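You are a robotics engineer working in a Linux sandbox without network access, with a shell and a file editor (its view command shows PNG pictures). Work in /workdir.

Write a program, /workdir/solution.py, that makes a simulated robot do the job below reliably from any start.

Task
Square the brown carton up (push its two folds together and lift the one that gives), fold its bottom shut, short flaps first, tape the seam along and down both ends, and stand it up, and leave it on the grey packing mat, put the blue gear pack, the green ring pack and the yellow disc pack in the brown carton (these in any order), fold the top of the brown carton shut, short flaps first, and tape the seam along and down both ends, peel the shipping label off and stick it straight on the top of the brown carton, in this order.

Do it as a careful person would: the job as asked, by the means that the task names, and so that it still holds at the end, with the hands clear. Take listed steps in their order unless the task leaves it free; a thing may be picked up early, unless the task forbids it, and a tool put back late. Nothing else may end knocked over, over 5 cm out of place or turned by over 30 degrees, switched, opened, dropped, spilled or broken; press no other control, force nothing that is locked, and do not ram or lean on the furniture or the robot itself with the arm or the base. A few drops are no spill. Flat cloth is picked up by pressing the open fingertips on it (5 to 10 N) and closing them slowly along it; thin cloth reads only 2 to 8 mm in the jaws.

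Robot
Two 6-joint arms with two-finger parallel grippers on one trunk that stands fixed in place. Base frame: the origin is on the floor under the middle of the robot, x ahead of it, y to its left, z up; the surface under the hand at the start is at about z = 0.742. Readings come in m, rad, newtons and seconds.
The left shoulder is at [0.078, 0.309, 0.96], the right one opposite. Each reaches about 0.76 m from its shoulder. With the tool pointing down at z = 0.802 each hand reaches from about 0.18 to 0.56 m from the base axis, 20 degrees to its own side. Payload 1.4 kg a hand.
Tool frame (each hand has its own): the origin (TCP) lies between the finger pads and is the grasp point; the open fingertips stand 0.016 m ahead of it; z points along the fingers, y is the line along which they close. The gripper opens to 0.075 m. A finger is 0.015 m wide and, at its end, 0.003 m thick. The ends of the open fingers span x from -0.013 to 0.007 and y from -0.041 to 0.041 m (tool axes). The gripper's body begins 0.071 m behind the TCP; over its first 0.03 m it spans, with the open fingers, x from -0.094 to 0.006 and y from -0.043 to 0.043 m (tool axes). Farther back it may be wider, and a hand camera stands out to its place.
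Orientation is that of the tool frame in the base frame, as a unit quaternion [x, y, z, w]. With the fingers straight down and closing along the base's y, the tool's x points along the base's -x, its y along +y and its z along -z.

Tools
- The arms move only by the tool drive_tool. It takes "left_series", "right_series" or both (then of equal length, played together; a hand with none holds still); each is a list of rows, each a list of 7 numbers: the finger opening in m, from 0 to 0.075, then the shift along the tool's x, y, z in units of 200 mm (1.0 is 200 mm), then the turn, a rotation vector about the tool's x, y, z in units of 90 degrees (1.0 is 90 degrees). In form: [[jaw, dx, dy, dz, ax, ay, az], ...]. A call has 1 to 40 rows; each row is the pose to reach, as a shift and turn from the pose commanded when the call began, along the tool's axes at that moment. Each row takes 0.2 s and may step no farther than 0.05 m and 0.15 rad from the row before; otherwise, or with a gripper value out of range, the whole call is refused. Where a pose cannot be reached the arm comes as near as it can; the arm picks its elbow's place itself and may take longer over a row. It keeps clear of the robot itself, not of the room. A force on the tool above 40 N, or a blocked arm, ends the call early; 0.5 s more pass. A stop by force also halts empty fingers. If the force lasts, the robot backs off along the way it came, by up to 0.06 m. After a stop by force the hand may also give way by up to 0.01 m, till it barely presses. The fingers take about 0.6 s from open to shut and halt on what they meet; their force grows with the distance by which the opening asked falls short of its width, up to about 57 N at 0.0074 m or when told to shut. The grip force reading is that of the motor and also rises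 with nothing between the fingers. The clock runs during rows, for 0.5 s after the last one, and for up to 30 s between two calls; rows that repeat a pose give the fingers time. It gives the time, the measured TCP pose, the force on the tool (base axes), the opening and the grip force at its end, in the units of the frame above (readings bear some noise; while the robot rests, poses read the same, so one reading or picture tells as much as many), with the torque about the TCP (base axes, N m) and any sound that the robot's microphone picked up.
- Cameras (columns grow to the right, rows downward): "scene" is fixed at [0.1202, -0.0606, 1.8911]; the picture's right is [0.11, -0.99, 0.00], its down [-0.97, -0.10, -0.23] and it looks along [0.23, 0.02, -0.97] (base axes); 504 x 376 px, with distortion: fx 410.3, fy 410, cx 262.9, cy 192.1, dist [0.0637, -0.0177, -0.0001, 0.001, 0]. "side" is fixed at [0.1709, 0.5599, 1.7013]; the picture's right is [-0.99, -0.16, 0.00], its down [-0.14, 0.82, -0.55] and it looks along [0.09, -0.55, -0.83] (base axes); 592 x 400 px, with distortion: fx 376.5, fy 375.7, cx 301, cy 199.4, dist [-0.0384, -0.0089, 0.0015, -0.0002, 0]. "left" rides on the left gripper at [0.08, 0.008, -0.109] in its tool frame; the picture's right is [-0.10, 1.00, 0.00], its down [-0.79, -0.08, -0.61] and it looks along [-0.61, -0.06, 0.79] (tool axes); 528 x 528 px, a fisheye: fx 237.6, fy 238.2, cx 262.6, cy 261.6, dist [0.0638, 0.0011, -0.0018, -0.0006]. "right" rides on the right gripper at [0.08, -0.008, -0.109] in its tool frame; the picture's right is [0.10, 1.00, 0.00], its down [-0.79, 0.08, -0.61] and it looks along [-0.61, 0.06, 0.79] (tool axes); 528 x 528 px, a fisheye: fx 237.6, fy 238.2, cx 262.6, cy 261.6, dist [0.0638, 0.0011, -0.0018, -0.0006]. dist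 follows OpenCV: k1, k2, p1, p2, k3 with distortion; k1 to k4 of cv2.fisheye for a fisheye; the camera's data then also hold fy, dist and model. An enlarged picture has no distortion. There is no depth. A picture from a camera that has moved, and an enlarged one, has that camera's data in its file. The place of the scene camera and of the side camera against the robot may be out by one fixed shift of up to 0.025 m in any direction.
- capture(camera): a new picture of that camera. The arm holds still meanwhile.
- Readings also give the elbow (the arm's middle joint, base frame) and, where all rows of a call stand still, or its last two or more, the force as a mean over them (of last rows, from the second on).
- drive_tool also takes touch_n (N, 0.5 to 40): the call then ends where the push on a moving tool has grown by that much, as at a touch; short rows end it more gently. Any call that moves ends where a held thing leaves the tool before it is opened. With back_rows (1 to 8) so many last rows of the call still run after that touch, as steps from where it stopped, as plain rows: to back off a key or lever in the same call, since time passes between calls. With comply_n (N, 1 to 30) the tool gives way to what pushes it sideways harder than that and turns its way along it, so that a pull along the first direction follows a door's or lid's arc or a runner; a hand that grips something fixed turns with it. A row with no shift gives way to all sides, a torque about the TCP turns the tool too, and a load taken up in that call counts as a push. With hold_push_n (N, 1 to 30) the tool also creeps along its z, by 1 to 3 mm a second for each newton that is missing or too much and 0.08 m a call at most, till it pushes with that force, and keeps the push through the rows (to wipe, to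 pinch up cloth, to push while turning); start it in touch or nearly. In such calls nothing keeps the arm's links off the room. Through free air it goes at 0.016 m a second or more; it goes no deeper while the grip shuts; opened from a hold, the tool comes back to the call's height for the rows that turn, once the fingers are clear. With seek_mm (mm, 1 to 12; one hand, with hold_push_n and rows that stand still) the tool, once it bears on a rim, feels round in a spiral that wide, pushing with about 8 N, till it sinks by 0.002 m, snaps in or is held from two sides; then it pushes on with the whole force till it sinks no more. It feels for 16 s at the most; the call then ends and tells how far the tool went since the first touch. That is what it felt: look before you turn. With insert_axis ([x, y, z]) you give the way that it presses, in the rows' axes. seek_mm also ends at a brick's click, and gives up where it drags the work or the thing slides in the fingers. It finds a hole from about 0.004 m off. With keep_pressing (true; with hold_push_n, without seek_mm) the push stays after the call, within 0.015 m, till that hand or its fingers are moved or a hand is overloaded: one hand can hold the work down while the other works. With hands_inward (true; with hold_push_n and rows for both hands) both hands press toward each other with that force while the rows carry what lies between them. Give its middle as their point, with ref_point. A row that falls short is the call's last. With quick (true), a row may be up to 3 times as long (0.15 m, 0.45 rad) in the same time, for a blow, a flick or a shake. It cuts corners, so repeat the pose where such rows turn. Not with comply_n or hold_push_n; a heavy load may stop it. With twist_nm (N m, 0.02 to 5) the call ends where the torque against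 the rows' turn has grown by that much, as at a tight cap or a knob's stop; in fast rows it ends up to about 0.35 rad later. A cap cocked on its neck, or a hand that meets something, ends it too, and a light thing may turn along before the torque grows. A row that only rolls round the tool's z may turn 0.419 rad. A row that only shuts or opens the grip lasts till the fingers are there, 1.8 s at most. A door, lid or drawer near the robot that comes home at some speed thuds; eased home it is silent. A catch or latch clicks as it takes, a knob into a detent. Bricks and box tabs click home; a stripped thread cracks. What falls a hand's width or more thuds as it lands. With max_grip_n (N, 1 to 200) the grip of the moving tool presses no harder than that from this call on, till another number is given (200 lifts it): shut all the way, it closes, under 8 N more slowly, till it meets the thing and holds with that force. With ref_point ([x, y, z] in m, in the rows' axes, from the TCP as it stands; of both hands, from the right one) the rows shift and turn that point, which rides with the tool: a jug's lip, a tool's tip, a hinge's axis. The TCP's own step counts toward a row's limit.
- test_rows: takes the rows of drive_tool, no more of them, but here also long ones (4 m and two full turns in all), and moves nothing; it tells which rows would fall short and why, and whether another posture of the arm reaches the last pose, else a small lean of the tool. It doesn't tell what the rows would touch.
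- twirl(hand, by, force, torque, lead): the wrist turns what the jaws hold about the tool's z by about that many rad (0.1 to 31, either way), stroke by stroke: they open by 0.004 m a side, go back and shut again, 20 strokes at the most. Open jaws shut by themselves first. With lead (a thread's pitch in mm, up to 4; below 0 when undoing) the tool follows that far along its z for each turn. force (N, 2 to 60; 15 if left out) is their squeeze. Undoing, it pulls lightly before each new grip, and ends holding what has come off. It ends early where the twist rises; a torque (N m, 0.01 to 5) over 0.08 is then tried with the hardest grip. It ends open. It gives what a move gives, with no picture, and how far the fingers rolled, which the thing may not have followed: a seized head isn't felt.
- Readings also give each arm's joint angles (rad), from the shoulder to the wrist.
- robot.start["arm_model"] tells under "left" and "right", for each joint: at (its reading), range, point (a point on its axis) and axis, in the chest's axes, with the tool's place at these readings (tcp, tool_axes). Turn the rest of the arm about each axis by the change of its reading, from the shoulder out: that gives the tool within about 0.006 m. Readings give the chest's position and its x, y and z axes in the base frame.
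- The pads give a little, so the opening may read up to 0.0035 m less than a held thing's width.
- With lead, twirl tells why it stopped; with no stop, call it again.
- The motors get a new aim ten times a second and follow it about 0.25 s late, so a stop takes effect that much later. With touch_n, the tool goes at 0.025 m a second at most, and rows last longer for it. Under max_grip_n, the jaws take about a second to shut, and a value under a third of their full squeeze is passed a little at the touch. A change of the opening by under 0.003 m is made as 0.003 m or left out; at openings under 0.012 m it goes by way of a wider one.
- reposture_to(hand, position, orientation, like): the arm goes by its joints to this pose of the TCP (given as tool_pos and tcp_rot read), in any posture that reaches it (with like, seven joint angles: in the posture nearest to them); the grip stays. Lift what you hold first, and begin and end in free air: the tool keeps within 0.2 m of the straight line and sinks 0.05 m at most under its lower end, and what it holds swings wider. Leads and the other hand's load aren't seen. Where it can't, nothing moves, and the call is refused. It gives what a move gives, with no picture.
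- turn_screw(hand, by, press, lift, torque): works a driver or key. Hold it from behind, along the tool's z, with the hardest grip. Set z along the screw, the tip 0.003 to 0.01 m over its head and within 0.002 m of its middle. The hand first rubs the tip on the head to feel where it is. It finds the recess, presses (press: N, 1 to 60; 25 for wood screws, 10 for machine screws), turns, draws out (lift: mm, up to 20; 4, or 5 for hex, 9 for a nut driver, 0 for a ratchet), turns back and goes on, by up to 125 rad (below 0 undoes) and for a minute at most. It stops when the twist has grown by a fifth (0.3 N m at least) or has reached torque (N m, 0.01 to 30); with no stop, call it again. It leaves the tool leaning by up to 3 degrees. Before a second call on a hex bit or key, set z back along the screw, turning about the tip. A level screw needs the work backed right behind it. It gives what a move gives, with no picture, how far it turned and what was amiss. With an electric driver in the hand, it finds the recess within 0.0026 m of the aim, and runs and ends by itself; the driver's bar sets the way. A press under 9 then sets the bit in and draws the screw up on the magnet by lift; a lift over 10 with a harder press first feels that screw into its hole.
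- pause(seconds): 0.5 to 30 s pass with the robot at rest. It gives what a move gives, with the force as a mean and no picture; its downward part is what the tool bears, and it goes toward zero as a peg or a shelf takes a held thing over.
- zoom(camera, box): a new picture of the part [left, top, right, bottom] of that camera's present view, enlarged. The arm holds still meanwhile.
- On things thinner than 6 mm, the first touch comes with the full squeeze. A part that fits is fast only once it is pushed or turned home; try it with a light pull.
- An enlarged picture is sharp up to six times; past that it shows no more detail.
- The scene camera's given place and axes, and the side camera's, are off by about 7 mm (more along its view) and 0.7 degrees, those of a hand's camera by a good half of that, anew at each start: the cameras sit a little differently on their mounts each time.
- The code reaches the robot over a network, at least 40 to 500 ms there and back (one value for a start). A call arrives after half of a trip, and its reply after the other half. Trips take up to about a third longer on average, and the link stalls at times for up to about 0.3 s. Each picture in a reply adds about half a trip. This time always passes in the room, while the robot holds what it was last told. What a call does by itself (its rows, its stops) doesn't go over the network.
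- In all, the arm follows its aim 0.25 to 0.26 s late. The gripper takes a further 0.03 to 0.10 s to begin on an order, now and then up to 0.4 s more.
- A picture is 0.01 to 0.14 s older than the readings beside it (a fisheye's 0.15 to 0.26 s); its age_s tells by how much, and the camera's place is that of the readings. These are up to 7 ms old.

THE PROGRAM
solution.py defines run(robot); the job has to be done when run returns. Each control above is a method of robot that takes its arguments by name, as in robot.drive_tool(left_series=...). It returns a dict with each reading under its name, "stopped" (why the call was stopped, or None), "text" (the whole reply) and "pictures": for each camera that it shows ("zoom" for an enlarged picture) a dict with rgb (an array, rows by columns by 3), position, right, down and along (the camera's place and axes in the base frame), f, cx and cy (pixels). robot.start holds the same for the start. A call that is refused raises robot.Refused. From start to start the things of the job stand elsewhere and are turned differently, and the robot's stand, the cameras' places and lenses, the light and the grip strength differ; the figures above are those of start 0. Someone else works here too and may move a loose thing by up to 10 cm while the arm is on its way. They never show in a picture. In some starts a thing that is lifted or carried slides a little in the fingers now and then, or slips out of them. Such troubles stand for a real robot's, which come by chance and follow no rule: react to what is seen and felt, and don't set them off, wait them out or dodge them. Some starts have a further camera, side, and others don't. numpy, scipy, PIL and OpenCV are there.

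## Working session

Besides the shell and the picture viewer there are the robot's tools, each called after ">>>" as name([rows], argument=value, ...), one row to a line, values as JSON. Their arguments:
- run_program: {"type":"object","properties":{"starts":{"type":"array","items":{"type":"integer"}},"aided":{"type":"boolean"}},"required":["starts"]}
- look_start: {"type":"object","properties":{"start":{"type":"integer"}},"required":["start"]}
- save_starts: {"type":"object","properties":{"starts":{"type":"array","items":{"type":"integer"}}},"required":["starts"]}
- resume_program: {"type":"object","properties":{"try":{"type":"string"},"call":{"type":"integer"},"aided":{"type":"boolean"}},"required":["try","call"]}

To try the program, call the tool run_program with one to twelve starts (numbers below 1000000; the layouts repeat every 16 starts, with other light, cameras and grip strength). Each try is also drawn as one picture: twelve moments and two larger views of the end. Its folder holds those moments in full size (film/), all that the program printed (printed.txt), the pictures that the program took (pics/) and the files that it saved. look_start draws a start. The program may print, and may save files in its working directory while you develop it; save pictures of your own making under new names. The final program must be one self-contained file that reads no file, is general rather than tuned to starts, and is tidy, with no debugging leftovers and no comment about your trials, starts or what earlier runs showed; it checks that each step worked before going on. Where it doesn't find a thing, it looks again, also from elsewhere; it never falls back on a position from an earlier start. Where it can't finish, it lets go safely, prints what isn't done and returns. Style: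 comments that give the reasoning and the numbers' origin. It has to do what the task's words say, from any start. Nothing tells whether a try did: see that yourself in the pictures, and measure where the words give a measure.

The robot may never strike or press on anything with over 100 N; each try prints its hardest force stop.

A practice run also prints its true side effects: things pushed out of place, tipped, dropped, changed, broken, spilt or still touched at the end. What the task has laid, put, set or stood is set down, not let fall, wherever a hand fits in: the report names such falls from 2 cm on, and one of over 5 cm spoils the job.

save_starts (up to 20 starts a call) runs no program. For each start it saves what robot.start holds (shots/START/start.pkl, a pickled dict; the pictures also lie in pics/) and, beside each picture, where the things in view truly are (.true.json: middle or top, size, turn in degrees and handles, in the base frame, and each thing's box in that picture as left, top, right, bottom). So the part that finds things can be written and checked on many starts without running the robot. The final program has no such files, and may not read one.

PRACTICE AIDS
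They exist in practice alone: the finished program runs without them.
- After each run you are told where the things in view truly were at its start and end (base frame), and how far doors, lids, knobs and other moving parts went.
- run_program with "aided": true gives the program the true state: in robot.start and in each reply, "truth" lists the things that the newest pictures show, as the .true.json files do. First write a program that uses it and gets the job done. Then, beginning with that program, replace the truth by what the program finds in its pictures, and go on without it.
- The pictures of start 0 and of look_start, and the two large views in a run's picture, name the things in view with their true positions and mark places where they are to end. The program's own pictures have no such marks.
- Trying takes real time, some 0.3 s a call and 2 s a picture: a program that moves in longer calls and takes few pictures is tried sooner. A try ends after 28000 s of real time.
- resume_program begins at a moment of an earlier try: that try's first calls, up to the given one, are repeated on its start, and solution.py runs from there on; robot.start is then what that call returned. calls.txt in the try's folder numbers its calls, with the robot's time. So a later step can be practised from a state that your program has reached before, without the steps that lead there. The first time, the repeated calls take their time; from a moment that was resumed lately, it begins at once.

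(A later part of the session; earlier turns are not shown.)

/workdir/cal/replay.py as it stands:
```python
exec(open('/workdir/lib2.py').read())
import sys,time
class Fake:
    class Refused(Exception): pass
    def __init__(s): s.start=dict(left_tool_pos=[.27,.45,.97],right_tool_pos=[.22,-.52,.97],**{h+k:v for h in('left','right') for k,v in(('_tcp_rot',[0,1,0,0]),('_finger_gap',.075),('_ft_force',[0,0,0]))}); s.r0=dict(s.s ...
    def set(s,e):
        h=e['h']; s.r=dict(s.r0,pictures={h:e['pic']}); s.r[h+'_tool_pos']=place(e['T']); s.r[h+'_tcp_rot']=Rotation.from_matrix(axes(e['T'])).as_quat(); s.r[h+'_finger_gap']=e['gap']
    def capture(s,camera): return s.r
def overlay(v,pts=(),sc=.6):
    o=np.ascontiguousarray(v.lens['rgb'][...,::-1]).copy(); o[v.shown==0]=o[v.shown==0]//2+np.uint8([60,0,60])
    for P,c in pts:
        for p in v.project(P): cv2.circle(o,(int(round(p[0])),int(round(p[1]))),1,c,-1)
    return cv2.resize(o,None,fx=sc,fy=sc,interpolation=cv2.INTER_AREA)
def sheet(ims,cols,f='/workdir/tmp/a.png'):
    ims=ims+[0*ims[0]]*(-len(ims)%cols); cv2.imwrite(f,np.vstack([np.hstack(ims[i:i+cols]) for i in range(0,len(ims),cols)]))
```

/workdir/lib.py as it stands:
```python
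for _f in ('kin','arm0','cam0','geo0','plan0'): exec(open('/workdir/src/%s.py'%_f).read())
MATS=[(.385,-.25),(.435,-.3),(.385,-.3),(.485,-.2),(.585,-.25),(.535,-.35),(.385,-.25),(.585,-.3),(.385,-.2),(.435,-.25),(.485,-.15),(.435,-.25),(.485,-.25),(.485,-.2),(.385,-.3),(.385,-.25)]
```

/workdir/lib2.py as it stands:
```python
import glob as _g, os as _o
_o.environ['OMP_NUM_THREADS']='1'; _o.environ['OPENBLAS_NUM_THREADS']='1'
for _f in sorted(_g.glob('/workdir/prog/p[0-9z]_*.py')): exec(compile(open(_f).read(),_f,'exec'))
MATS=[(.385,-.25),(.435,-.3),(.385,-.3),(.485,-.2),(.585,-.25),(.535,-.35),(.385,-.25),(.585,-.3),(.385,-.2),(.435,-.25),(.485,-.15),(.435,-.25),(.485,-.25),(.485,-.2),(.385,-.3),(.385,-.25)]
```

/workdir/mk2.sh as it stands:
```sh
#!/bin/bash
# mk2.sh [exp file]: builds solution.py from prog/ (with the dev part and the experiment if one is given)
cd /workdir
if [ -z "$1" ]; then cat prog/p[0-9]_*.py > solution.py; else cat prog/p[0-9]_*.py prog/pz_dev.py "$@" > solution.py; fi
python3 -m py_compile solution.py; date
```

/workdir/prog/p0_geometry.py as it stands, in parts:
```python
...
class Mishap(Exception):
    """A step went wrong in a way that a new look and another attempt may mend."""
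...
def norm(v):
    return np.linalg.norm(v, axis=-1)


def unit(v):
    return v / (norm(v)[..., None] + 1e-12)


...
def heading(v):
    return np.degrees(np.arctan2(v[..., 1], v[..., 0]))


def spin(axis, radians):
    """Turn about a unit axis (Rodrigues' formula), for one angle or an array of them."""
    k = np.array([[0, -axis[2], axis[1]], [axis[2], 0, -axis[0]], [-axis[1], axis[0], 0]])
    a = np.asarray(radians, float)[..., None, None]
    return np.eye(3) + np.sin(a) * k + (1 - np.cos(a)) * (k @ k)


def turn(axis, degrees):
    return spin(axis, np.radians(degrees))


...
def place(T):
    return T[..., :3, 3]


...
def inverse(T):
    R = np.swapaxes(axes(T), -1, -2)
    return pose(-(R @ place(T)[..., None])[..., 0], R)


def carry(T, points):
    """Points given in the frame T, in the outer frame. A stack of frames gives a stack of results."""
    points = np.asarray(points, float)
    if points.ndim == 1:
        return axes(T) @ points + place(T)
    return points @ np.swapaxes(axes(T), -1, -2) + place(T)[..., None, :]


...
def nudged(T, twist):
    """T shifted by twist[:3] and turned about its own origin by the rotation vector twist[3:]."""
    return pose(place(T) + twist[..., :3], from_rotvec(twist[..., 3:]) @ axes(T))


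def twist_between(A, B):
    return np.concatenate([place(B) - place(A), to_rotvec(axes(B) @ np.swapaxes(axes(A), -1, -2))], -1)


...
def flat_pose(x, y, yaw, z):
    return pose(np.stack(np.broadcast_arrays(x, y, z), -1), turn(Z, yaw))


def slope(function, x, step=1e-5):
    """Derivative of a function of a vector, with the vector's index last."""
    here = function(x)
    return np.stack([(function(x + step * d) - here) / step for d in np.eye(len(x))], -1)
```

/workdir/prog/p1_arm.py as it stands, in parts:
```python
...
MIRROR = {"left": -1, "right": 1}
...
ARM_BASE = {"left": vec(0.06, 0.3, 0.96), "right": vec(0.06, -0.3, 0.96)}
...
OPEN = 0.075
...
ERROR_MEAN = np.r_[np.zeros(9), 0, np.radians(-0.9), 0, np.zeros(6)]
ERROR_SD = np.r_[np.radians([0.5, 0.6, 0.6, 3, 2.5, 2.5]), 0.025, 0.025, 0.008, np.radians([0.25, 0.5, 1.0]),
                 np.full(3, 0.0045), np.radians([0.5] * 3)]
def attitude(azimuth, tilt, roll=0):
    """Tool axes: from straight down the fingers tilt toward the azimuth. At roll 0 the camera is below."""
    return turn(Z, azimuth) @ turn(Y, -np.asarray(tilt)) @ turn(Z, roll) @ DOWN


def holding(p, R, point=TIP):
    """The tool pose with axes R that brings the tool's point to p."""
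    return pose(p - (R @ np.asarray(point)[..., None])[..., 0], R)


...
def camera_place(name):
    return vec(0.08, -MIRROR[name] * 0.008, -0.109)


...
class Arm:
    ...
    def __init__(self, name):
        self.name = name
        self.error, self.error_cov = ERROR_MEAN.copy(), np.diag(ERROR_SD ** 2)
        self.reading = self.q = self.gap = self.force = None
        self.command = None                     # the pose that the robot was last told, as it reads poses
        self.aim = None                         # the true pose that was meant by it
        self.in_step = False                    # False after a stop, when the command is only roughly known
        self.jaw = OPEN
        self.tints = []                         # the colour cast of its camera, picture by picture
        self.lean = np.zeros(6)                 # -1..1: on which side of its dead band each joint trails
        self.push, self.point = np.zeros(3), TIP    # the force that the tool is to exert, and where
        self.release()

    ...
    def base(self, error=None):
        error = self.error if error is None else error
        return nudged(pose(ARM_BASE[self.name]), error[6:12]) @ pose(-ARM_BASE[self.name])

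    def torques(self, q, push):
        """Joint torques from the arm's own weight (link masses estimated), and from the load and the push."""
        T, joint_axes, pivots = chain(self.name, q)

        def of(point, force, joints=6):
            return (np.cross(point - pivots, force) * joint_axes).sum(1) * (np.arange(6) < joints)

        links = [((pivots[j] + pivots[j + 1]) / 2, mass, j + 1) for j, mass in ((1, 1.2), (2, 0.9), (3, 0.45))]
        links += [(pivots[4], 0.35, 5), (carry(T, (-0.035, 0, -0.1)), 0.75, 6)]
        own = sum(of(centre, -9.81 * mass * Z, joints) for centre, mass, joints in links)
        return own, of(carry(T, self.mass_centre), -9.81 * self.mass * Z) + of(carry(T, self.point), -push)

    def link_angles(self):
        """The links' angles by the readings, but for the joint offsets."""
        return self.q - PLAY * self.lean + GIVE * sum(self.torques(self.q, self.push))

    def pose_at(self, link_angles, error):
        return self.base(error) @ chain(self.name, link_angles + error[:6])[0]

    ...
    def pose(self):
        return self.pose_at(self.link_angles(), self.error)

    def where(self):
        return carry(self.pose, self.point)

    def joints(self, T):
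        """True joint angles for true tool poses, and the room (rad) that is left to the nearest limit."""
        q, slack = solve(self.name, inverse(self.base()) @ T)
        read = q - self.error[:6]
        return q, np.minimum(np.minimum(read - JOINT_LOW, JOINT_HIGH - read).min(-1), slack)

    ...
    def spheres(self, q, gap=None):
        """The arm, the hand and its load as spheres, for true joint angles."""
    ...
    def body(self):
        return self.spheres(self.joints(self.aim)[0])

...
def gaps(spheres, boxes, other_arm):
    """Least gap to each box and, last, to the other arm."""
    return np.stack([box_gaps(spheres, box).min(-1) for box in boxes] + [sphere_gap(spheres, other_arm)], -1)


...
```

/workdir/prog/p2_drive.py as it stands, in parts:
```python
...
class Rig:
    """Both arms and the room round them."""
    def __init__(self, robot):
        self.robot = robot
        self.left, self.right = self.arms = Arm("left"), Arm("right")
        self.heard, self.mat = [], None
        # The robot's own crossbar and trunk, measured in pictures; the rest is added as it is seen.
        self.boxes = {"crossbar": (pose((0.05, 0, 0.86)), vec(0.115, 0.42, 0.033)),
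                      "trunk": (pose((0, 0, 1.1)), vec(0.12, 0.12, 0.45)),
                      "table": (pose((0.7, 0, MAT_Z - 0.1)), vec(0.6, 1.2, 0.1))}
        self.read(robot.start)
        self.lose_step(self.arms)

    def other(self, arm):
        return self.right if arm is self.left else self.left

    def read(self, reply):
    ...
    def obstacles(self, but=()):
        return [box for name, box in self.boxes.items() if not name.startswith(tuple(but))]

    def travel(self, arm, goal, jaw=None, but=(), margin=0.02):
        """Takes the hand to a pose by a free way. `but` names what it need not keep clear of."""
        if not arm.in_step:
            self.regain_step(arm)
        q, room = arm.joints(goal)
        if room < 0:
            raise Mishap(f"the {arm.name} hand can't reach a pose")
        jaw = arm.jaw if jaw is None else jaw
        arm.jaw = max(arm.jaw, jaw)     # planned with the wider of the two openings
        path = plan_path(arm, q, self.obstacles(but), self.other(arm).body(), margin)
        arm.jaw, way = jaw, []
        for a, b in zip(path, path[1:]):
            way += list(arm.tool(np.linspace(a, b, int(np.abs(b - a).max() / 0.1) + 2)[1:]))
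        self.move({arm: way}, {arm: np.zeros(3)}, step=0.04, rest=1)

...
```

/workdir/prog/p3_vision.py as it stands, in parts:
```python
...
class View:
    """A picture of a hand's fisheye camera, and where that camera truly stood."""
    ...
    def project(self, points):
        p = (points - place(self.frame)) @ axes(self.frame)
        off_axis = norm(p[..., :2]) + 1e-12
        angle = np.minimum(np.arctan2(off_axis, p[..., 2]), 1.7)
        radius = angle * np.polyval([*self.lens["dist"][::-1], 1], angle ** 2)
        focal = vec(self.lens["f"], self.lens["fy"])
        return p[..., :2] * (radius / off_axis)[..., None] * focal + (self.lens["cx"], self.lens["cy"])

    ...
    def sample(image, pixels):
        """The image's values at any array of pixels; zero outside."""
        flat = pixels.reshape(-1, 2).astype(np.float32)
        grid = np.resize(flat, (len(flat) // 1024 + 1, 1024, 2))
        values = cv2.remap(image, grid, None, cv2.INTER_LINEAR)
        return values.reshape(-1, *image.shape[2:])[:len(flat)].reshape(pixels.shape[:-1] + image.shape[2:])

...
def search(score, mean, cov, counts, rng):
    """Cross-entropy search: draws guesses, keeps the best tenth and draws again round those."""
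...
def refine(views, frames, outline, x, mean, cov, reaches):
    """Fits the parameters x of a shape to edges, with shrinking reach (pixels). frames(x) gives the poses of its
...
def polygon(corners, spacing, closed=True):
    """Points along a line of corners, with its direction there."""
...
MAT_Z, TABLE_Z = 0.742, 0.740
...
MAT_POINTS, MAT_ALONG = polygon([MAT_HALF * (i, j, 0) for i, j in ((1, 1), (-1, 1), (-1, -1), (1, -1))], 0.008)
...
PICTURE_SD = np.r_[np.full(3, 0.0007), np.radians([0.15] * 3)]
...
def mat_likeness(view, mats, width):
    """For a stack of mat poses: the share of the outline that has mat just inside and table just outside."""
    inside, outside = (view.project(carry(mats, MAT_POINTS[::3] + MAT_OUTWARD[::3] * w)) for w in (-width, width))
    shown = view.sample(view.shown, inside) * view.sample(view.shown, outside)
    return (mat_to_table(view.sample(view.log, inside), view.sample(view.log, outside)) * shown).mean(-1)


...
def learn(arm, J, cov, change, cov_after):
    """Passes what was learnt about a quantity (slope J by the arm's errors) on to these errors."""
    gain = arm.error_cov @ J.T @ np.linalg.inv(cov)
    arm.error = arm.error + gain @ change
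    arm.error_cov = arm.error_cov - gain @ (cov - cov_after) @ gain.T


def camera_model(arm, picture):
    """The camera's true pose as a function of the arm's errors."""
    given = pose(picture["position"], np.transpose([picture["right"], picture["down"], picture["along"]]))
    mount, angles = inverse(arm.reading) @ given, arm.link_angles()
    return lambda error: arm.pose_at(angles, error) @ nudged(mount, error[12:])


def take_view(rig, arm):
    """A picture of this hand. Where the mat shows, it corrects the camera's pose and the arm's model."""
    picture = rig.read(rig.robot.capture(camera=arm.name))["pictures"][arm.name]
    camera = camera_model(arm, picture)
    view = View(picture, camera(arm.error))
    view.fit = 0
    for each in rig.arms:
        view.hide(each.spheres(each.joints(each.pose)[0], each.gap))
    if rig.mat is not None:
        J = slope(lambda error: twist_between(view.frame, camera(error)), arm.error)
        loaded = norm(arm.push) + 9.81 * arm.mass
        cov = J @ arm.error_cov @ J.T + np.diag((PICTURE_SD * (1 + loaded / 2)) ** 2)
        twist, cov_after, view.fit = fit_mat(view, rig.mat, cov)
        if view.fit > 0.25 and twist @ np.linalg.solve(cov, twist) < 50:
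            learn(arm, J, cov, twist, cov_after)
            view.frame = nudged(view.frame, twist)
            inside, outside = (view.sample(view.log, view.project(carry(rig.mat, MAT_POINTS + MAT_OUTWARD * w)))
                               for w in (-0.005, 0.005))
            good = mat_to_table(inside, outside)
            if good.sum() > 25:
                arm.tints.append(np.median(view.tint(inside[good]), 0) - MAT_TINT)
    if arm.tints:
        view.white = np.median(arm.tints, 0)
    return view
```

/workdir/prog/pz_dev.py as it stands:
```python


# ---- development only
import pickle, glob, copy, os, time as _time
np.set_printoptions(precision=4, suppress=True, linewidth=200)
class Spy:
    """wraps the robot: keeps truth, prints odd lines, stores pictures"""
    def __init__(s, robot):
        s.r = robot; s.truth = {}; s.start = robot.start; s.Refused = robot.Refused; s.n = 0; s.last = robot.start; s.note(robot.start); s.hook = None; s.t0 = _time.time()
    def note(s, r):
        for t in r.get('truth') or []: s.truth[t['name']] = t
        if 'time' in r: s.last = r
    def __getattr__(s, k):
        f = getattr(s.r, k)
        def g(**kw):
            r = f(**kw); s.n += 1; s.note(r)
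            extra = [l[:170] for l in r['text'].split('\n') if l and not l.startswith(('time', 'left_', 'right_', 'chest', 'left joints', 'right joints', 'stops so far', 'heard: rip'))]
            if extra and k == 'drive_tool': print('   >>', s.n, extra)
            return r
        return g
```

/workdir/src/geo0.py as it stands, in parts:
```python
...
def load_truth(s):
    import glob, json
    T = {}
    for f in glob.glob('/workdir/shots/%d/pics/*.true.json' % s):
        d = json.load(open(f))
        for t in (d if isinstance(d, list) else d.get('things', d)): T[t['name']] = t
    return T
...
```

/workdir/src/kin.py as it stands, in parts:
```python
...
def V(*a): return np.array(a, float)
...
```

View /workdir/tmp/a.png

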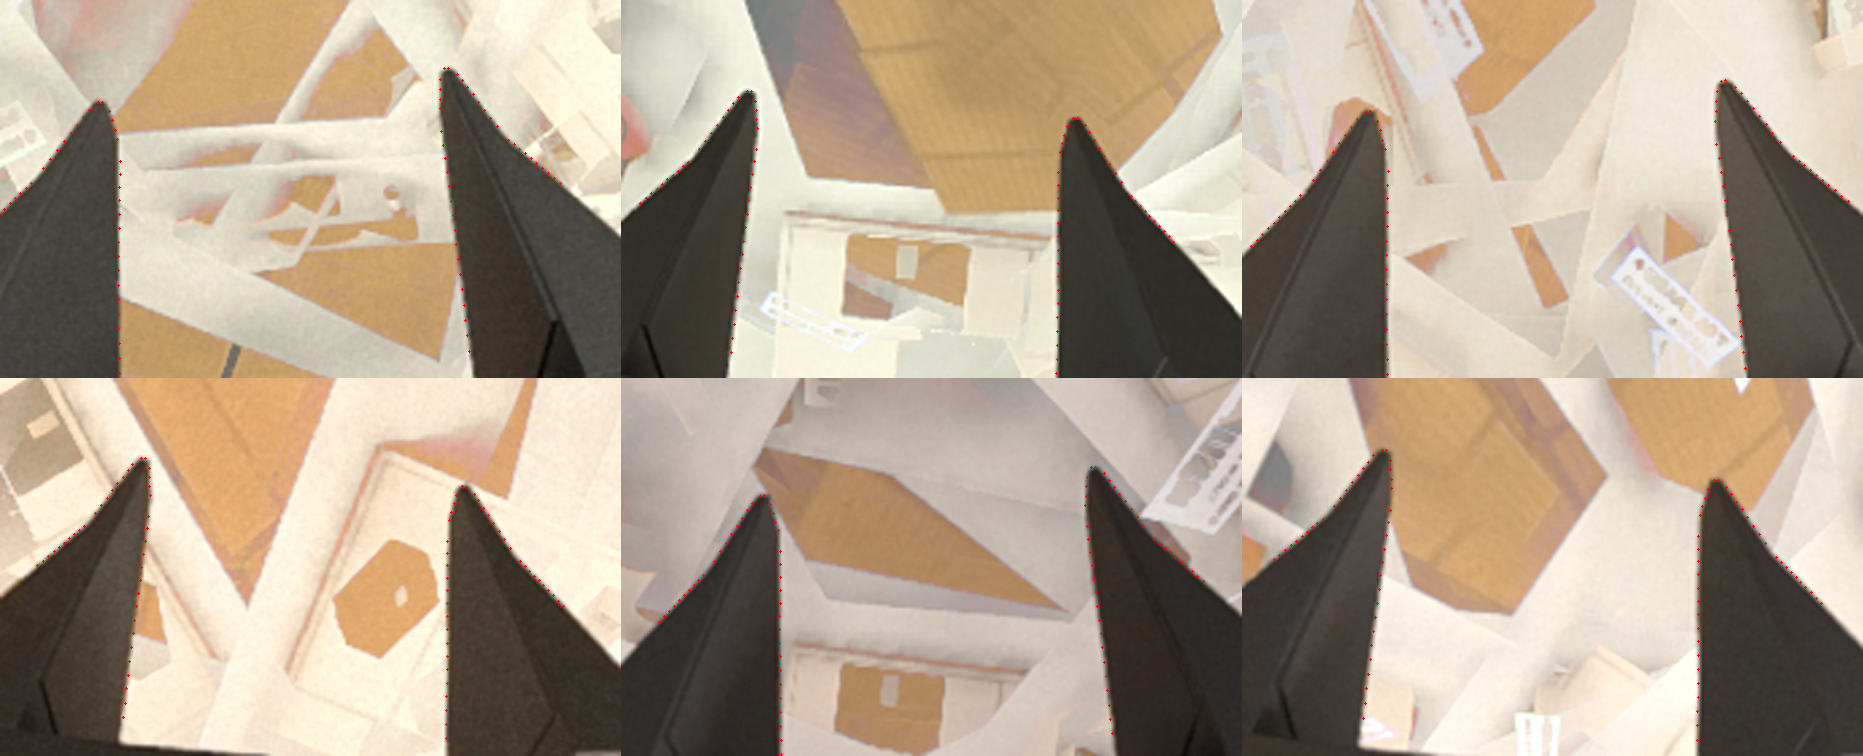

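```bash
cd /workdir && python3 - <<'EOF'
exec(open('/workdir/lib.py').read())
for s in range(16):
    T=load_truth(s); m=V(*T['grey packing mat']['top'])
    print(s,m[:2],*['%s %s %s'%(n.split()[-1][:4],(V(*t['centre'])-m)[:2].round(3),t['yaw']) for n,t in T.items() if n in('leaflet','red tape gun','label feeder','shipping label') or 'mark' in n or 'pen' in n])
EOF
cat >> prog/p3_vision.py <<'EOF'
def calibrate_mount(arm, views, given_mount):
    """Ties the fingertips to the camera. The brightest value of each pixel over several pictures shows the dark
    open fingers on a light ground; their outline (tool frame) was measured in such pictures."""
    corners = [(-0.0391, 0.0378, -0.03), (-0.0078, 0.0378, 0.016), (0.0052, 0.0378, 0.016),
               (0.0052, 0.0406, 0.016), (0.0077, 0.0438, -0.0141), (0.0077, 0.0505, -0.03)]
    points, along = polygon(corners, 0.0025, closed=False)
    outward = np.where(points[:, 1:2] < 0.0379, -Y, np.where(points[:, 2:] > 0.0159, Z, Y))
    points, along, outward = (np.vstack([a, a * (1, -1, 1)]) for a in (points, along, outward))
    view = View(dict(views[0].lens, rgb=np.max([v.lens["rgb"] for v in views], 0)), given_mount)

    def seen_as(twist):
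        return given_mount @ inverse(nudged(given_mount, twist))

    def likeness(twists):
        inside, outside = (view.sample(view.log, view.project(carry(seen_as(twists), points + outward * w)))
                           for w in (-0.0012, 0.0012))
        return np.clip((outside - inside).min(-1), 0, 0.8).mean(-1)

    def outline(*_):
        return np.zeros(len(points), int), points, along, outward, lambda i, o: (o - i).min(-1) > 0.35

    mean, cov = arm.error[12:], arm.error_cov[12:, 12:]
    guess = search(likeness, mean, 2 * cov, (2000, 500, 500, 500), np.random.default_rng(0))
    twist, cov_after, fit = refine([view], lambda t: seen_as(t)[None], outline, guess, mean, cov, (5, 3, 3))
    if fit > 0.6:
        learn(arm, np.eye(18)[12:], cov, twist - mean, cov_after)


def in_sight(arm, tools, points):
    """For a stack of tool poses: the share of the points that the hand's camera shows beside its fingers."""
    p = (carry(inverse(tools), points) - camera_place(arm.name)) @ turn(Y, -37.7)
    angle = np.arctan2(norm(p[..., :2]), p[..., 2])
    down, aside = np.moveaxis(unit(p[..., :2]) * angle[..., None] * (-1, 1), -1, 0)
    return ((angle < 1.08) & (down < np.maximum(-0.1, np.abs(aside) - 0.42))).mean(-1)


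def viewpoints(rig, arm, points, distance, elevation=(35, 90), count=3000):
    """Tool poses, free and within reach, from which the camera shows most of the points; and that share."""
    rng = rig.rng
    R = attitude(rng.uniform(-180, 180, count), 90 - rng.uniform(*elevation, count), rng.uniform(-180, 180, count))
    eye = points.mean(0) - R @ (turn(Y, -10) @ Z) * rng.uniform(*distance, (count, 1))
    tools = holding(eye, R, camera_place(arm.name))
    tools = tools[arm.joints(tools)[1] > 0.2][:300]
    tools = tools[rig.clearance(arm, tools) > 0.03]
    return tools, in_sight(arm, tools, points)


def find_mat(rig):
    """First sight of the mat, from high over the middle of the right arm's reach."""
    arm = rig.right
    for y, azimuth in ((-0.25, 0), (-0.2, 30), (-0.35, -15)):
        rig.travel(arm, pose((0.33, y, 1.03), attitude(azimuth, 20)))
        view = take_view(rig, arm)

        def mats(x):    # x, y and yaw of the mat, and a turn of the camera
            moved = nudged(view.frame, np.concatenate([0 * x[..., 3:], x[..., 3:]], -1))
            return view.frame @ inverse(moved) @ flat_pose(x[..., 0], x[..., 1], x[..., 2], MAT_Z)

        x = search(lambda x: sum(mat_likeness(view, mats(x), w) for w in (0.005, 0.012, 0.025)),
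                   vec(0.48, y, 0, 0, 0, 0), np.diag(vec(0.12, 0.14, 3, 0.035, 0.035, 0.035) ** 2),
                   (20000, 3000, 1500, 1500, 1500, 1500), rig.rng)
        rig.mat = flat_pose(*x[:3], MAT_Z)
        if take_view(rig, arm).fit > 0.45:
            return
        rig.mat, arm.error, arm.error_cov = None, ERROR_MEAN.copy(), np.diag(ERROR_SD ** 2)
    raise Mishap("the grey mat is not to be seen")


def calibrate(rig, arm):
    """Looks at the mat from where the arm's model is least sure, till five pictures have shown it well."""
    outline, views, misses = carry(rig.mat, MAT_POINTS[::4]), [], []
    for _ in range(10):
        tools, share = viewpoints(rig, arm, outline, (0.28, 0.62), (25, 90))
        tools = tools[share >= min(0.8, 0.9 * share.max())][:25]
        angles = arm.joints(tools)[0] - arm.error[:6]
        J = slope(lambda error: twist_between(tools, arm.pose_at(angles, error)), arm.error)
        doubt = np.linalg.slogdet(J @ arm.error_cov @ J.transpose(0, 2, 1) + np.diag(PICTURE_SD ** 2))[1]
        rig.travel(arm, tools[np.argmax(doubt - norm(angles - arm.q) if views else -norm(angles - arm.q))], OPEN)
        view = take_view(rig, arm)
        if view.fit > 0.4:
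            views.append(view)
            misses.append(place(arm.pose) - place(arm.reading))
        if len(views) == 5:
            calibrate_mount(arm, views, inverse(arm.reading) @ given_frame(view.lens))
            return views, np.mean(misses, 0)
    raise Mishap(f"the {arm.name} camera doesn't show the mat well enough")


EOF
python3 - <<'EOF'
s=open('/workdir/prog/p3_vision.py').read()
s=s.replace('''def camera_model(arm, picture):
    """The camera's true pose as a function of the arm's errors."""
    given = pose(picture["position"], np.transpose([picture["right"], picture["down"], picture["along"]]))
    mount, angles = inverse(arm.reading) @ given, arm.link_angles()
''','''def given_frame(picture):
    return pose(picture["position"], np.transpose([picture["right"], picture["down"], picture["along"]]))


def camera_model(arm, picture):
    """The camera's true pose as a function of the arm's errors."""
    mount, angles = inverse(arm.reading) @ given_frame(picture), arm.link_angles()
''')
s=s.replace('''            learn(arm, J, cov, twist, cov_after)
''','''            meant = arm.joints(arm.aim)[0] - arm.error[:6]
            learn(arm, J, cov, twist, cov_after)
            arm.aim = arm.pose_at(meant, arm.error)     # the same command now means this pose
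''')
s=s.replace('''        learn(arm, np.eye(18)[12:], cov, twist - mean, cov_after)
''','''        learn(arm, np.eye(18)[12:], cov, twist - mean, cov_after)
''')
# keep the aim consistent inside learn instead
s=s.replace('''            meant = arm.joints(arm.aim)[0] - arm.error[:6]
            learn(arm, J, cov, twist, cov_after)
            arm.aim = arm.pose_at(meant, arm.error)     # the same command now means this pose
''','''            learn(arm, J, cov, twist, cov_after)
''')
s=s.replace('''    arm.error = arm.error + gain @ change
''','''    arm.set_error(arm.error + gain @ change)
''')
s=s.replace('''        rig.mat, arm.error, arm.error_cov = None, ERROR_MEAN.copy(), np.diag(ERROR_SD ** 2)
''','''        rig.mat, arm.error_cov = None, np.diag(ERROR_SD ** 2)
        arm.set_error(ERROR_MEAN)
''')
open('/workdir/prog/p3_vision.py','w').write(s)
s=open('/workdir/prog/p1_arm.py').read()
s=s.replace('''    def torques(self''','''    def set_error(self, error):
        """With a new model, the standing command means another pose."""
        meant = self.joints(self.aim)[0] - self.error[:6]
        self.error, self.aim = error, self.pose_at(meant, error)

    def torques(self''')
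s=s.replace("ERROR_MEAN.copy(), np.diag","ERROR_MEAN, np.diag")
open('/workdir/prog/p1_arm.py','w').write(s)
s=open('/workdir/prog/p2_drive.py').read()
s=s.replace("self.heard, self.mat = [], None\n","self.heard, self.mat, self.rng = [], None, np.random.default_rng(0)\n")
s=s.replace('''    def travel(self''','''    def clearance(self, arm, tools, gap=None, but=(), alone=False):
        """The least gap to the room and, unless `alone`, the other arm, for a stack of tool poses."""
        found = gaps(arm.spheres(arm.joints(tools)[0], gap), self.obstacles(but), self.other(arm).body())
        return found[..., :-1 if alone else None].min(-1)

    def park(self, arm, jaw=None):
        """Out to its own side, clear of the other arm's work."""
        s = MIRROR[arm.name]
        self.travel(arm, pose((0.27, -s * 0.47, 1.03), attitude(-s * 30, 15)), jaw)

    def travel(self''')
open('/workdir/prog/p2_drive.py','w').write(s)
EOF
cat > prog/p4_things.py <<'EOF'
def get_bearings(rig):
    """Finds the mat and calibrates both arms by it. Gives the pictures that were taken on the way."""
    # Till the things are found, all the table counts as covered a hand high.
    rig.boxes["unseen"] = pose((0.7, 0, MAT_Z)), vec(0.6, 1.2, 0.09)
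    rig.park(rig.left)
    find_mat(rig)
    # A leaflet on a stand leans back behind the mat; the arms keep out of that whole space.
    rig.boxes["leaflet"] = rig.mat @ pose((0.395, -0.04, 0.07), turn(Y, 36)), vec(0.11, 0.23, 0.2)
    views, off = calibrate(rig, rig.right)
    # The first sight of the mat was some centimetres off. Readings of the hand's place err by only a few
    # millimetres, so they tell by how much.
    back = pose(-off * (1, 1, 0))
    rig.mat = back @ rig.mat
    rig.boxes["leaflet"] = back @ rig.boxes["leaflet"][0], rig.boxes["leaflet"][1]
    rig.right.set_error(rig.right.error + np.r_[np.zeros(6), place(back), np.zeros(9)])
    for view in views:
        view.frame = back @ view.frame
    rig.park(rig.right)
    return views + calibrate(rig, rig.left)[0]


EOF
cat >> prog/pz_dev.py <<'EOF'
def pack_view(v): return dict(lens=v.lens, frame=v.frame, white=v.white, shown=np.packbits(v.shown), fit=v.fit)
def unpack_view(d):
    v = View(d['lens'], d['frame']); v.white = d['white']; v.shown = np.unpackbits(d['shown'])[:v.shown.size].reshape(v.shown.shape); v.fit = d['fit']; return v
def fmt(v, k=1e3, n=0): return '[' + ' '.join('%.*f' % (n, x * k) for x in np.ravel(v)) + ']'
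EOF
cat > exp/f1.py <<'EOF'

def run(robot):
    spy=Spy(robot); rig=Rig(spy); views=get_bearings(rig); m=vec(*spy.truth['grey packing mat']['top'])
    print('mat off',fmt(place(rig.mat)-m,n=1),'%.2f'%heading(rig.mat[:3,0]),'fits',fmt([v.fit for v in views],1,2),'calls',spy.n,'t',spy.last['time'],round(_time.time()-spy.t0))
    for a in rig.arms: print(a.name,fmt(a.error[:6],57.3,1),fmt(a.error[6:9]),fmt(a.error[9:12],57.3,1),fmt(a.error[12:15]))
    extra=[]
    rig.travel(rig.left,pose((.33,.15,1.03),attitude(-10,20))); extra.append(take_view(rig,rig.left))
    rig.travel(rig.left,pose((.47,.1,.97),attitude(-20,40))); extra.append(take_view(rig,rig.left))
    rig.travel(rig.right,pose((.33,-.5,1.0),attitude(-30,20))); extra.append(take_view(rig,rig.right))
    pickle.dump(dict(views=[pack_view(v) for v in views+extra],truth=spy.truth,mat=rig.mat),open('views.pkl','wb'))
EOF
./mk2.sh exp/f1.py
```

```text
0 [ 0.385 -0.25 ] labe [0.12  0.378] -121.0 gun [-0.016 -0.341] 10.0
1 [ 0.435 -0.3  ] labe [0.096 0.31 ] -90.0 feed [0.156 0.31 ] -90.0
2 [ 0.385 -0.3  ] labe [0.167 0.294] -116.0
3 [ 0.485 -0.2  ] labe [0.18  0.259] -75.0 feed [0.238 0.274] -75.0
4 [ 0.585 -0.25 ] labe [0.101 0.323] -78.0
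5 [ 0.535 -0.35 ] labe [0.096 0.31 ] -90.0
6 [ 0.385 -0.25 ] labe [0.165 0.314] -101.0 feed [0.224 0.302] -101.0
7 [ 0.585 -0.3  ] labe [0.162 0.315] -85.0
8 [ 0.385 -0.2  ] labe [0.096 0.31 ] -90.0 feed [0.156 0.31 ] -90.0
9 [ 0.435 -0.25 ] labe [0.096 0.31 ] -90.0
10 [ 0.485 -0.15 ] labe [0.17  0.234] -103.0
11 [ 0.435 -0.25 ] labe [0.096 0.31 ] -90.0
12 [ 0.485 -0.25 ] labe [0.172 0.243] -94.0
13 [ 0.485 -0.2  ] labe [0.092 0.344] -62.0 feed [0.145 0.372] -62.0
14 [ 0.385 -0.3  ] labe [0.142 0.273] -61.0
15 [ 0.385 -0.25 ] labe [0.2   0.228] -65.0
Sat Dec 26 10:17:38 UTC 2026
```

>>> run_program(starts=[0,4,5], aided=true)

```text
start 0: the program ran to its end; ended at 64 s after 35 calls; force stops 0; side effects: none; picture: runs/060_start0/film.png
truly, at the start (base frame, m): brown carton middle [0.372, -0.163, 0.744], turned -104.0 degrees; grey packing mat top [0.385, -0.25, 0.742], turned -90.0 degrees; blue gear pack middle [0.348, 0.047, 0.754], turned -89.0 degrees; brown carton inside top [0.328, -0.152, 0.82], turned -104.0 degrees; green ring pack middle [0.223, 0.098, 0.755], turned -176.0 degrees; yellow disc pack middle [0.422, 0.076, 0.754], turned -21.0 degrees; shipping label middle [0.505, 0.128, 0.815], turned -121.0 degrees; brown carton back wall middle [0.335, -0.309, 0.753], turned to 178.0 degrees (shut 90.0, open 0.0); brown carton back bottom flap middle [0.249, -0.287, 0.753], turned to 0.0 degrees (shut 90.0, open 0.0); brown carton front bottom flap middle [0.285, -0.141, 0.744], turned to 0.0 degrees (shut 90.0, open 0.0); brown carton left wall middle [0.38, -0.129, 0.75], turned to 2.0 degrees (shut 90.0, open 0.0); brown carton left bottom flap middle [0.298, -0.108, 0.75], turned to 0.0 degrees (shut 90.0, open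 0.0); brown carton back top flap middle [0.421, -0.33, 0.753], turned to 0.0 degrees (shut 90.0, open 0.0); brown carton front top flap middle [0.458, -0.185, 0.744], turned to 0.0 degrees (shut 90.0, open 0.0); brown carton left top flap middle [0.463, -0.15, 0.75], turned to 0.0 degrees (shut 90.0, open 0.0); red tape gun middle [0.369, -0.591, 0.769], turned 10.0 degrees
truly, at the end (base frame, m): brown carton middle [0.372, -0.163, 0.744], turned -104.0 degrees; grey packing mat top [0.385, -0.25, 0.742], turned -90.0 degrees; blue gear pack middle [0.348, 0.047, 0.754], turned -89.0 degrees; brown carton inside top [0.328, -0.152, 0.82], turned -104.0 degrees; green ring pack middle [0.223, 0.098, 0.755], turned -176.0 degrees; yellow disc pack middle [0.422, 0.076, 0.754], turned -21.0 degrees; shipping label middle [0.505, 0.128, 0.815], turned -121.0 degrees; label feeder middle [0.556, 0.097, 0.777], turned -121.0 degrees; red tape gun middle [0.369, -0.591, 0.769], turned 10.0 degrees; brown carton right wall middle [0.326, -0.343, 0.746], turned to 2.0 degrees (shut 90.0, open 0.0); brown carton back top flap middle [0.421, -0.33, 0.753], turned to 0.0 degrees (shut 90.0, open 0.0); brown carton back wall middle [0.335, -0.309, 0.753], turned to 178.0 degrees (shut 90.0, open 0.0); brown carton right bottom flap middle [0.244, -0.322, 0.746], turned to -0.0 degrees (shut 90.0, open 0.0); brown carton left wall middle [0.38, -0.129, 0.75], turned to 2.0 degrees (shut 90.0, open 0.0); brown carton back bottom flap middle [0.249, -0.287, 0.753], turned to 0.0 degrees (shut 90.0, open 0.0); brown carton left top flap middle [0.463, -0.15, 0.75], turned to 0.0 degrees (shut 90.0, open 0.0)
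truly, parts that move: brown carton back wall turns from 90 (shut) to 0 (open) degrees: 178 at the start, 178 to 178 on the way, 178 at the end; brown carton back bottom flap turns from 90 (shut) to 0 (open) degrees: 0 at the start, 0 to 0 on the way, 0 at the end; brown carton front bottom flap turns from 90 (shut) to 0 (open) degrees: 0 at the start, 0 to 0 on the way, 0 at the end; brown carton left wall turns from 90 (shut) to 0 (open) degrees: 2 at the start, 2 to 2 on the way, 2 at the end; brown carton left bottom flap turns from 90 (shut) to 0 (open) degrees: 0 at the start, 0 to 0 on the way, 0 at the end; brown carton back top flap turns from 90 (shut) to 0 (open) degrees: 0 at the start, 0 to 0 on the way, 0 at the end; brown carton front top flap turns from 90 (shut) to 0 (open) degrees: 0 at the start, 0 to 0 on the way, 0 at the end; brown carton left top flap turns from 90 (shut) to 0 (open) degrees: 0 at the start, 0 to 0 on the way, 0 at the end
mat off [-1.1 -5.4 0.0] -3.16 fits [0.79 0.76 0.77 0.76 0.79 0.75 0.75 0.77 0.72 0.75] calls 29 t 53.8 75
left [0.7 -0.1 0.5 -0.8 0.5 -1.3] [26 9 0] [0.2 -0.7 -2.6] [-5 -1 -4]
right [-0.6 -0.3 0.1 3.8 1.2 -2.4] [11 15 -3] [-0.1 -0.4 -2.2] [3 2 -3]

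start 4: the program ran to its end; ended at 71 s after 34 calls; force stops 0; side effects: none; picture: runs/060_start4/film.png
truly, at the start (base frame, m): brown carton middle [0.564, -0.257, 0.744], turned -126.0 degrees; grey packing mat top [0.585, -0.25, 0.742], turned -90.0 degrees; blue gear pack middle [0.452, 0.23, 0.754], turned -51.0 degrees; brown carton inside top [0.528, -0.231, 0.82], turned -126.0 degrees; green ring pack middle [0.476, 0.001, 0.756], turned 156.0 degrees; yellow disc pack middle [0.484, 0.089, 0.754], turned 75.0 degrees; shipping label middle [0.686, 0.073, 0.815], turned -78.0 degrees; brown carton back bottom flap middle [0.405, -0.327, 0.753], turned to 0.0 degrees (shut 90.0, open 0.0); brown carton right bottom flap middle [0.387, -0.358, 0.746], turned to -0.0 degrees (shut 90.0, open 0.0); brown carton front bottom flap middle [0.492, -0.205, 0.744], turned to 0.0 degrees (shut 90.0, open 0.0); brown carton left bottom flap middle [0.516, -0.179, 0.75], turned to 0.0 degrees (shut 90.0, open 0.0); brown carton back wall middle [0.477, -0.379, 0.753], turned to 178.0 degrees (shut 90.0, open 0.0); brown carton right wall middle [0.456, -0.408, 0.746], turned to 2.0 degrees (shut 90.0, open 0.0); brown carton left wall middle [0.585, -0.229, 0.75], turned to 2.0 degrees (shut 90.0, open 0.0); brown carton back top flap middle [0.549, -0.431, 0.753], turned to 0.0 degrees (shut 90.0, open 0.0); brown carton right top flap middle [0.525, -0.457, 0.746], turned to -0.0 degrees (shut 90.0, open 0.0)
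truly, at the end (base frame, m): grey packing mat top [0.585, -0.25, 0.742], turned -90.0 degrees; blue gear pack middle [0.452, 0.23, 0.754], turned -51.0 degrees; brown carton inside top [0.528, -0.231, 0.82], turned -126.0 degrees; green ring pack middle [0.476, 0.001, 0.756], turned 156.0 degrees; yellow disc pack middle [0.484, 0.089, 0.754], turned 75.0 degrees; shipping label middle [0.686, 0.073, 0.815], turned -78.0 degrees; brown carton right bottom flap middle [0.387, -0.358, 0.746], turned to -0.0 degrees (shut 90.0, open 0.0); brown carton right wall middle [0.456, -0.408, 0.746], turned to 2.0 degrees (shut 90.0, open 0.0); brown carton back bottom flap middle [0.405, -0.327, 0.753], turned to 0.0 degrees (shut 90.0, open 0.0); brown carton back wall middle [0.477, -0.379, 0.753], turned to 178.0 degrees (shut 90.0, open 0.0); brown carton right top flap middle [0.525, -0.457, 0.746], turned to -0.0 degrees (shut 90.0, open 0.0); brown carton back top flap middle [0.549, -0.431, 0.753], turned to 0.0 degrees (shut 90.0, open 0.0); label feeder middle [0.745, 0.086, 0.777], turned -78.0 degrees; brown carton left bottom flap middle [0.516, -0.179, 0.75], turned to 0.0 degrees (shut 90.0, open 0.0); red tape gun middle [0.569, -0.591, 0.769], turned 10.0 degrees; brown carton front bottom flap middle [0.492, -0.205, 0.744], turned to 0.0 degrees (shut 90.0, open 0.0)
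truly, parts that move: brown carton back bottom flap turns from 90 (shut) to 0 (open) degrees: 0 at the start, 0 to 0 on the way, 0 at the end; brown carton right bottom flap turns from 90 (shut) to 0 (open) degrees: -0 at the start, -0 to -0 on the way, -0 at the end; brown carton front bottom flap turns from 90 (shut) to 0 (open) degrees: 0 at the start, 0 to 0 on the way, 0 at the end; brown carton left bottom flap turns from 90 (shut) to 0 (open) degrees: 0 at the start, 0 to 0 on the way, 0 at the end; brown carton back wall turns from 90 (shut) to 0 (open) degrees: 178 at the start, 178 to 178 on the way, 178 at the end; brown carton right wall turns from 90 (shut) to 0 (open) degrees: 2 at the start, 2 to 2 on the way, 2 at the end; brown carton left wall turns from 90 (shut) to 0 (open) degrees: 2 at the start, 2 to 2 on the way, 2 at the end; brown carton back top flap turns from 90 (shut) to 0 (open) degrees: 0 at the start, 0 to 0 on the way, 0 at the end
mat off [-1.8 -2.0 0.0] -0.91 fits [0.73 0.70 0.74 0.64 0.69 0.64 0.66 0.65 0.67 0.66] calls 28 t 63.1 84
left [0.1 -0.0 0.0 1.2 -0.8 -1.5] [12 6 -2] [-0.0 -0.8 -0.5] [-0 2 -4]
right [-0.3 0.1 0.6 1.7 -1.5 -0.7] [7 4 -0] [-0.1 -1.0 -1.1] [1 -3 2]

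start 5: the program ran to its end; ended at 66 s after 36 calls; force stops 0; side effects: none; picture: runs/060_start5/film.png
truly, at the start (base frame, m): brown carton middle [0.535, -0.275, 0.744], turned -90.0 degrees; grey packing mat top [0.535, -0.35, 0.742], turned -90.0 degrees; blue gear pack middle [0.576, -0.059, 0.754], turned 70.0 degrees; brown carton inside top [0.49, -0.275, 0.82], turned -90.0 degrees; green ring pack middle [0.374, -0.03, 0.755], turned 34.0 degrees; yellow disc pack middle [0.514, 0.106, 0.754], turned 22.0 degrees; shipping label middle [0.631, -0.04, 0.815], turned -90.0 degrees; brown carton left bottom flap middle [0.45, -0.24, 0.75], turned to 0.0 degrees (shut 90.0, open 0.0); brown carton front bottom flap middle [0.446, -0.275, 0.744], turned to 0.0 degrees (shut 90.0, open 0.0); brown carton back bottom flap middle [0.446, -0.425, 0.753], turned to 0.0 degrees (shut 90.0, open 0.0); brown carton left wall middle [0.535, -0.24, 0.75], turned to 2.0 degrees (shut 90.0, open 0.0); brown carton right bottom flap middle [0.45, -0.46, 0.746], turned to -0.0 degrees (shut 90.0, open 0.0); brown carton back wall middle [0.535, -0.425, 0.753], turned to 178.0 degrees (shut 90.0, open 0.0); brown carton right wall middle [0.535, -0.46, 0.746], turned to 2.0 degrees (shut 90.0, open 0.0); brown carton left top flap middle [0.62, -0.24, 0.75], turned to 0.0 degrees (shut 90.0, open 0.0); brown carton front top flap middle [0.624, -0.275, 0.744], turned to 0.0 degrees (shut 90.0, open 0.0)
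truly, at the end (base frame, m): brown carton middle [0.535, -0.275, 0.744], turned -90.0 degrees; grey packing mat top [0.535, -0.35, 0.742], turned -90.0 degrees; blue gear pack middle [0.576, -0.059, 0.754], turned 70.0 degrees; brown carton inside top [0.49, -0.275, 0.82], turned -90.0 degrees; green ring pack middle [0.374, -0.03, 0.755], turned 34.0 degrees; yellow disc pack middle [0.514, 0.106, 0.754], turned 22.0 degrees; shipping label middle [0.631, -0.04, 0.815], turned -90.0 degrees; brown carton back bottom flap middle [0.446, -0.425, 0.753], turned to 0.0 degrees (shut 90.0, open 0.0); brown carton right bottom flap middle [0.45, -0.46, 0.746], turned to -0.0 degrees (shut 90.0, open 0.0); brown carton right wall middle [0.535, -0.46, 0.746], turned to 2.0 degrees (shut 90.0, open 0.0); brown carton back wall middle [0.535, -0.425, 0.753], turned to 178.0 degrees (shut 90.0, open 0.0); brown carton front bottom flap middle [0.446, -0.275, 0.744], turned to 0.0 degrees (shut 90.0, open 0.0); red tape gun middle [0.519, -0.691, 0.769], turned 10.0 degrees; brown carton left bottom flap middle [0.45, -0.24, 0.75], turned to 0.0 degrees (shut 90.0, open 0.0); brown carton right top flap middle [0.62, -0.46, 0.746], turned to -0.0 degrees (shut 90.0, open 0.0); brown carton back top flap middle [0.624, -0.425, 0.753], turned to 0.0 degrees (shut 90.0, open 0.0)
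truly, parts that move: brown carton left bottom flap turns from 90 (shut) to 0 (open) degrees: 0 at the start, 0 to 0 on the way, 0 at the end; brown carton front bottom flap turns from 90 (shut) to 0 (open) degrees: 0 at the start, 0 to 0 on the way, 0 at the end; brown carton back bottom flap turns from 90 (shut) to 0 (open) degrees: 0 at the start, 0 to 0 on the way, 0 at the end; brown carton left wall turns from 90 (shut) to 0 (open) degrees: 2 at the start, 2 to 2 on the way, 2 at the end; brown carton right bottom flap turns from 90 (shut) to 0 (open) degrees: -0 at the start, -0 to -0 on the way, -0 at the end; brown carton back wall turns from 90 (shut) to 0 (open) degrees: 178 at the start, 178 to 178 on the way, 178 at the end; brown carton right wall turns from 90 (shut) to 0 (open) degrees: 2 at the start, 2 to 2 on the way, 2 at the end; brown carton left top flap turns from 90 (shut) to 0 (open) degrees: 0 at the start, 0 to 0 on the way, 0 at the end
mat off [10.1 -36.7 0.0] -7.90 fits [1.00 0.99 0.99 1.00 0.82 0.82 0.62 0.92 0.63 0.62] calls 30 t 58.1 82
left [1.4 0.5 0.3 1.5 -1.5 -1.3] [105 22 -1] [0.0 -0.7 -5.6] [-5 1 5]
right [-1.5 0.1 -0.1 -0.2 0.3 -3.1] [19 27 -1] [-0.2 -0.9 -5.8] [4 -1 -7]
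```

```bash
cd /workdir && python3 - <<'EOF'
s=open('/workdir/prog/p3_vision.py').read()
a=s.index("        def mats(x):"); b=s.index("        if take_view(rig, arm).fit > 0.45")
s=s[:a]+'''        def mats(x):    # the mat's x and y, and a turn of the camera
            moved = nudged(view.frame, np.concatenate([0 * x[..., 2:], x[..., 2:]], -1))
            return view.frame @ inverse(moved) @ flat_pose(x[..., 0], x[..., 1], 0, MAT_Z)

        x = search(lambda x: sum(mat_likeness(view, mats(x), w) for w in (0.005, 0.012, 0.025)),
                   vec(0.48, y, 0, 0, 0), np.diag(vec(0.12, 0.14, 0.035, 0.035, 0.06) ** 2),
                   (20000, 3000, 1500, 1500, 1500, 1500), rig.rng)
        rig.mat = flat_pose(x[0], x[1], 0, MAT_Z)
'''+s[b:]
s=s.replace("misses.append(place(arm.pose) - place(arm.reading))","places.append((place(arm.pose), place(arm.reading)))").replace("outline, views, misses =","outline, views, places =").replace("return views, np.mean(misses, 0)","return views, np.mean(places, 0)")
s=s.replace('''till five pictures have shown it well."""''','''till five pictures have shown it well.
    Gives these, and the hand's mean place in them: true, and as read."""''')
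open('/workdir/prog/p3_vision.py','w').write(s)
s=open('/workdir/prog/p1_arm.py').read()
s=s.replace("np.radians([0.25, 0.5, 1.0])","np.radians([0.25, 0.5, 1.5])")
open('/workdir/prog/p1_arm.py','w').write(s)
EOF
cat > prog/p4_things.py <<'EOF'
def get_bearings(rig):
    """Finds the mat and calibrates both arms by it. Gives the pictures that were taken on the way."""
    # Till the things are found, all the table counts as covered a hand high.
    rig.boxes["unseen"] = pose((0.7, 0, MAT_Z)), vec(0.6, 1.2, 0.09)
    rig.park(rig.left)
    find_mat(rig)
    # A leaflet on a stand leans back behind the mat; the arms keep out of that whole space.
    leaflet, half = pose((0.395, -0.04, 0.07), turn(Y, 36)), vec(0.11, 0.23, 0.2)
    rig.boxes["leaflet"] = rig.mat @ leaflet, half
    views, (true, read) = calibrate(rig, rig.right)
    # The first sight of the mat was some centimetres off, and the arm's base has taken that up. Readings of
    # the hand's place err by only a few millimetres, so they tell how to move everything back.
    back = pose(read * (1, 1, 0), spin(Z, -rig.right.error[11])) @ pose(-true * (1, 1, 0))
    rig.mat = back @ rig.mat
    rig.boxes["leaflet"] = rig.mat @ leaflet, half
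    origin, error = pose(ARM_BASE["right"]), rig.right.error.copy()
    error[6:12] = twist_between(origin, back @ rig.right.base() @ origin)
    rig.right.set_error(error)
    for view in views:
        view.frame = back @ view.frame
    rig.park(rig.right)
    return views + calibrate(rig, rig.left)[0]


EOF
./mk2.sh exp/f1.py
```

```text
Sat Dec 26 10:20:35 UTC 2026
```

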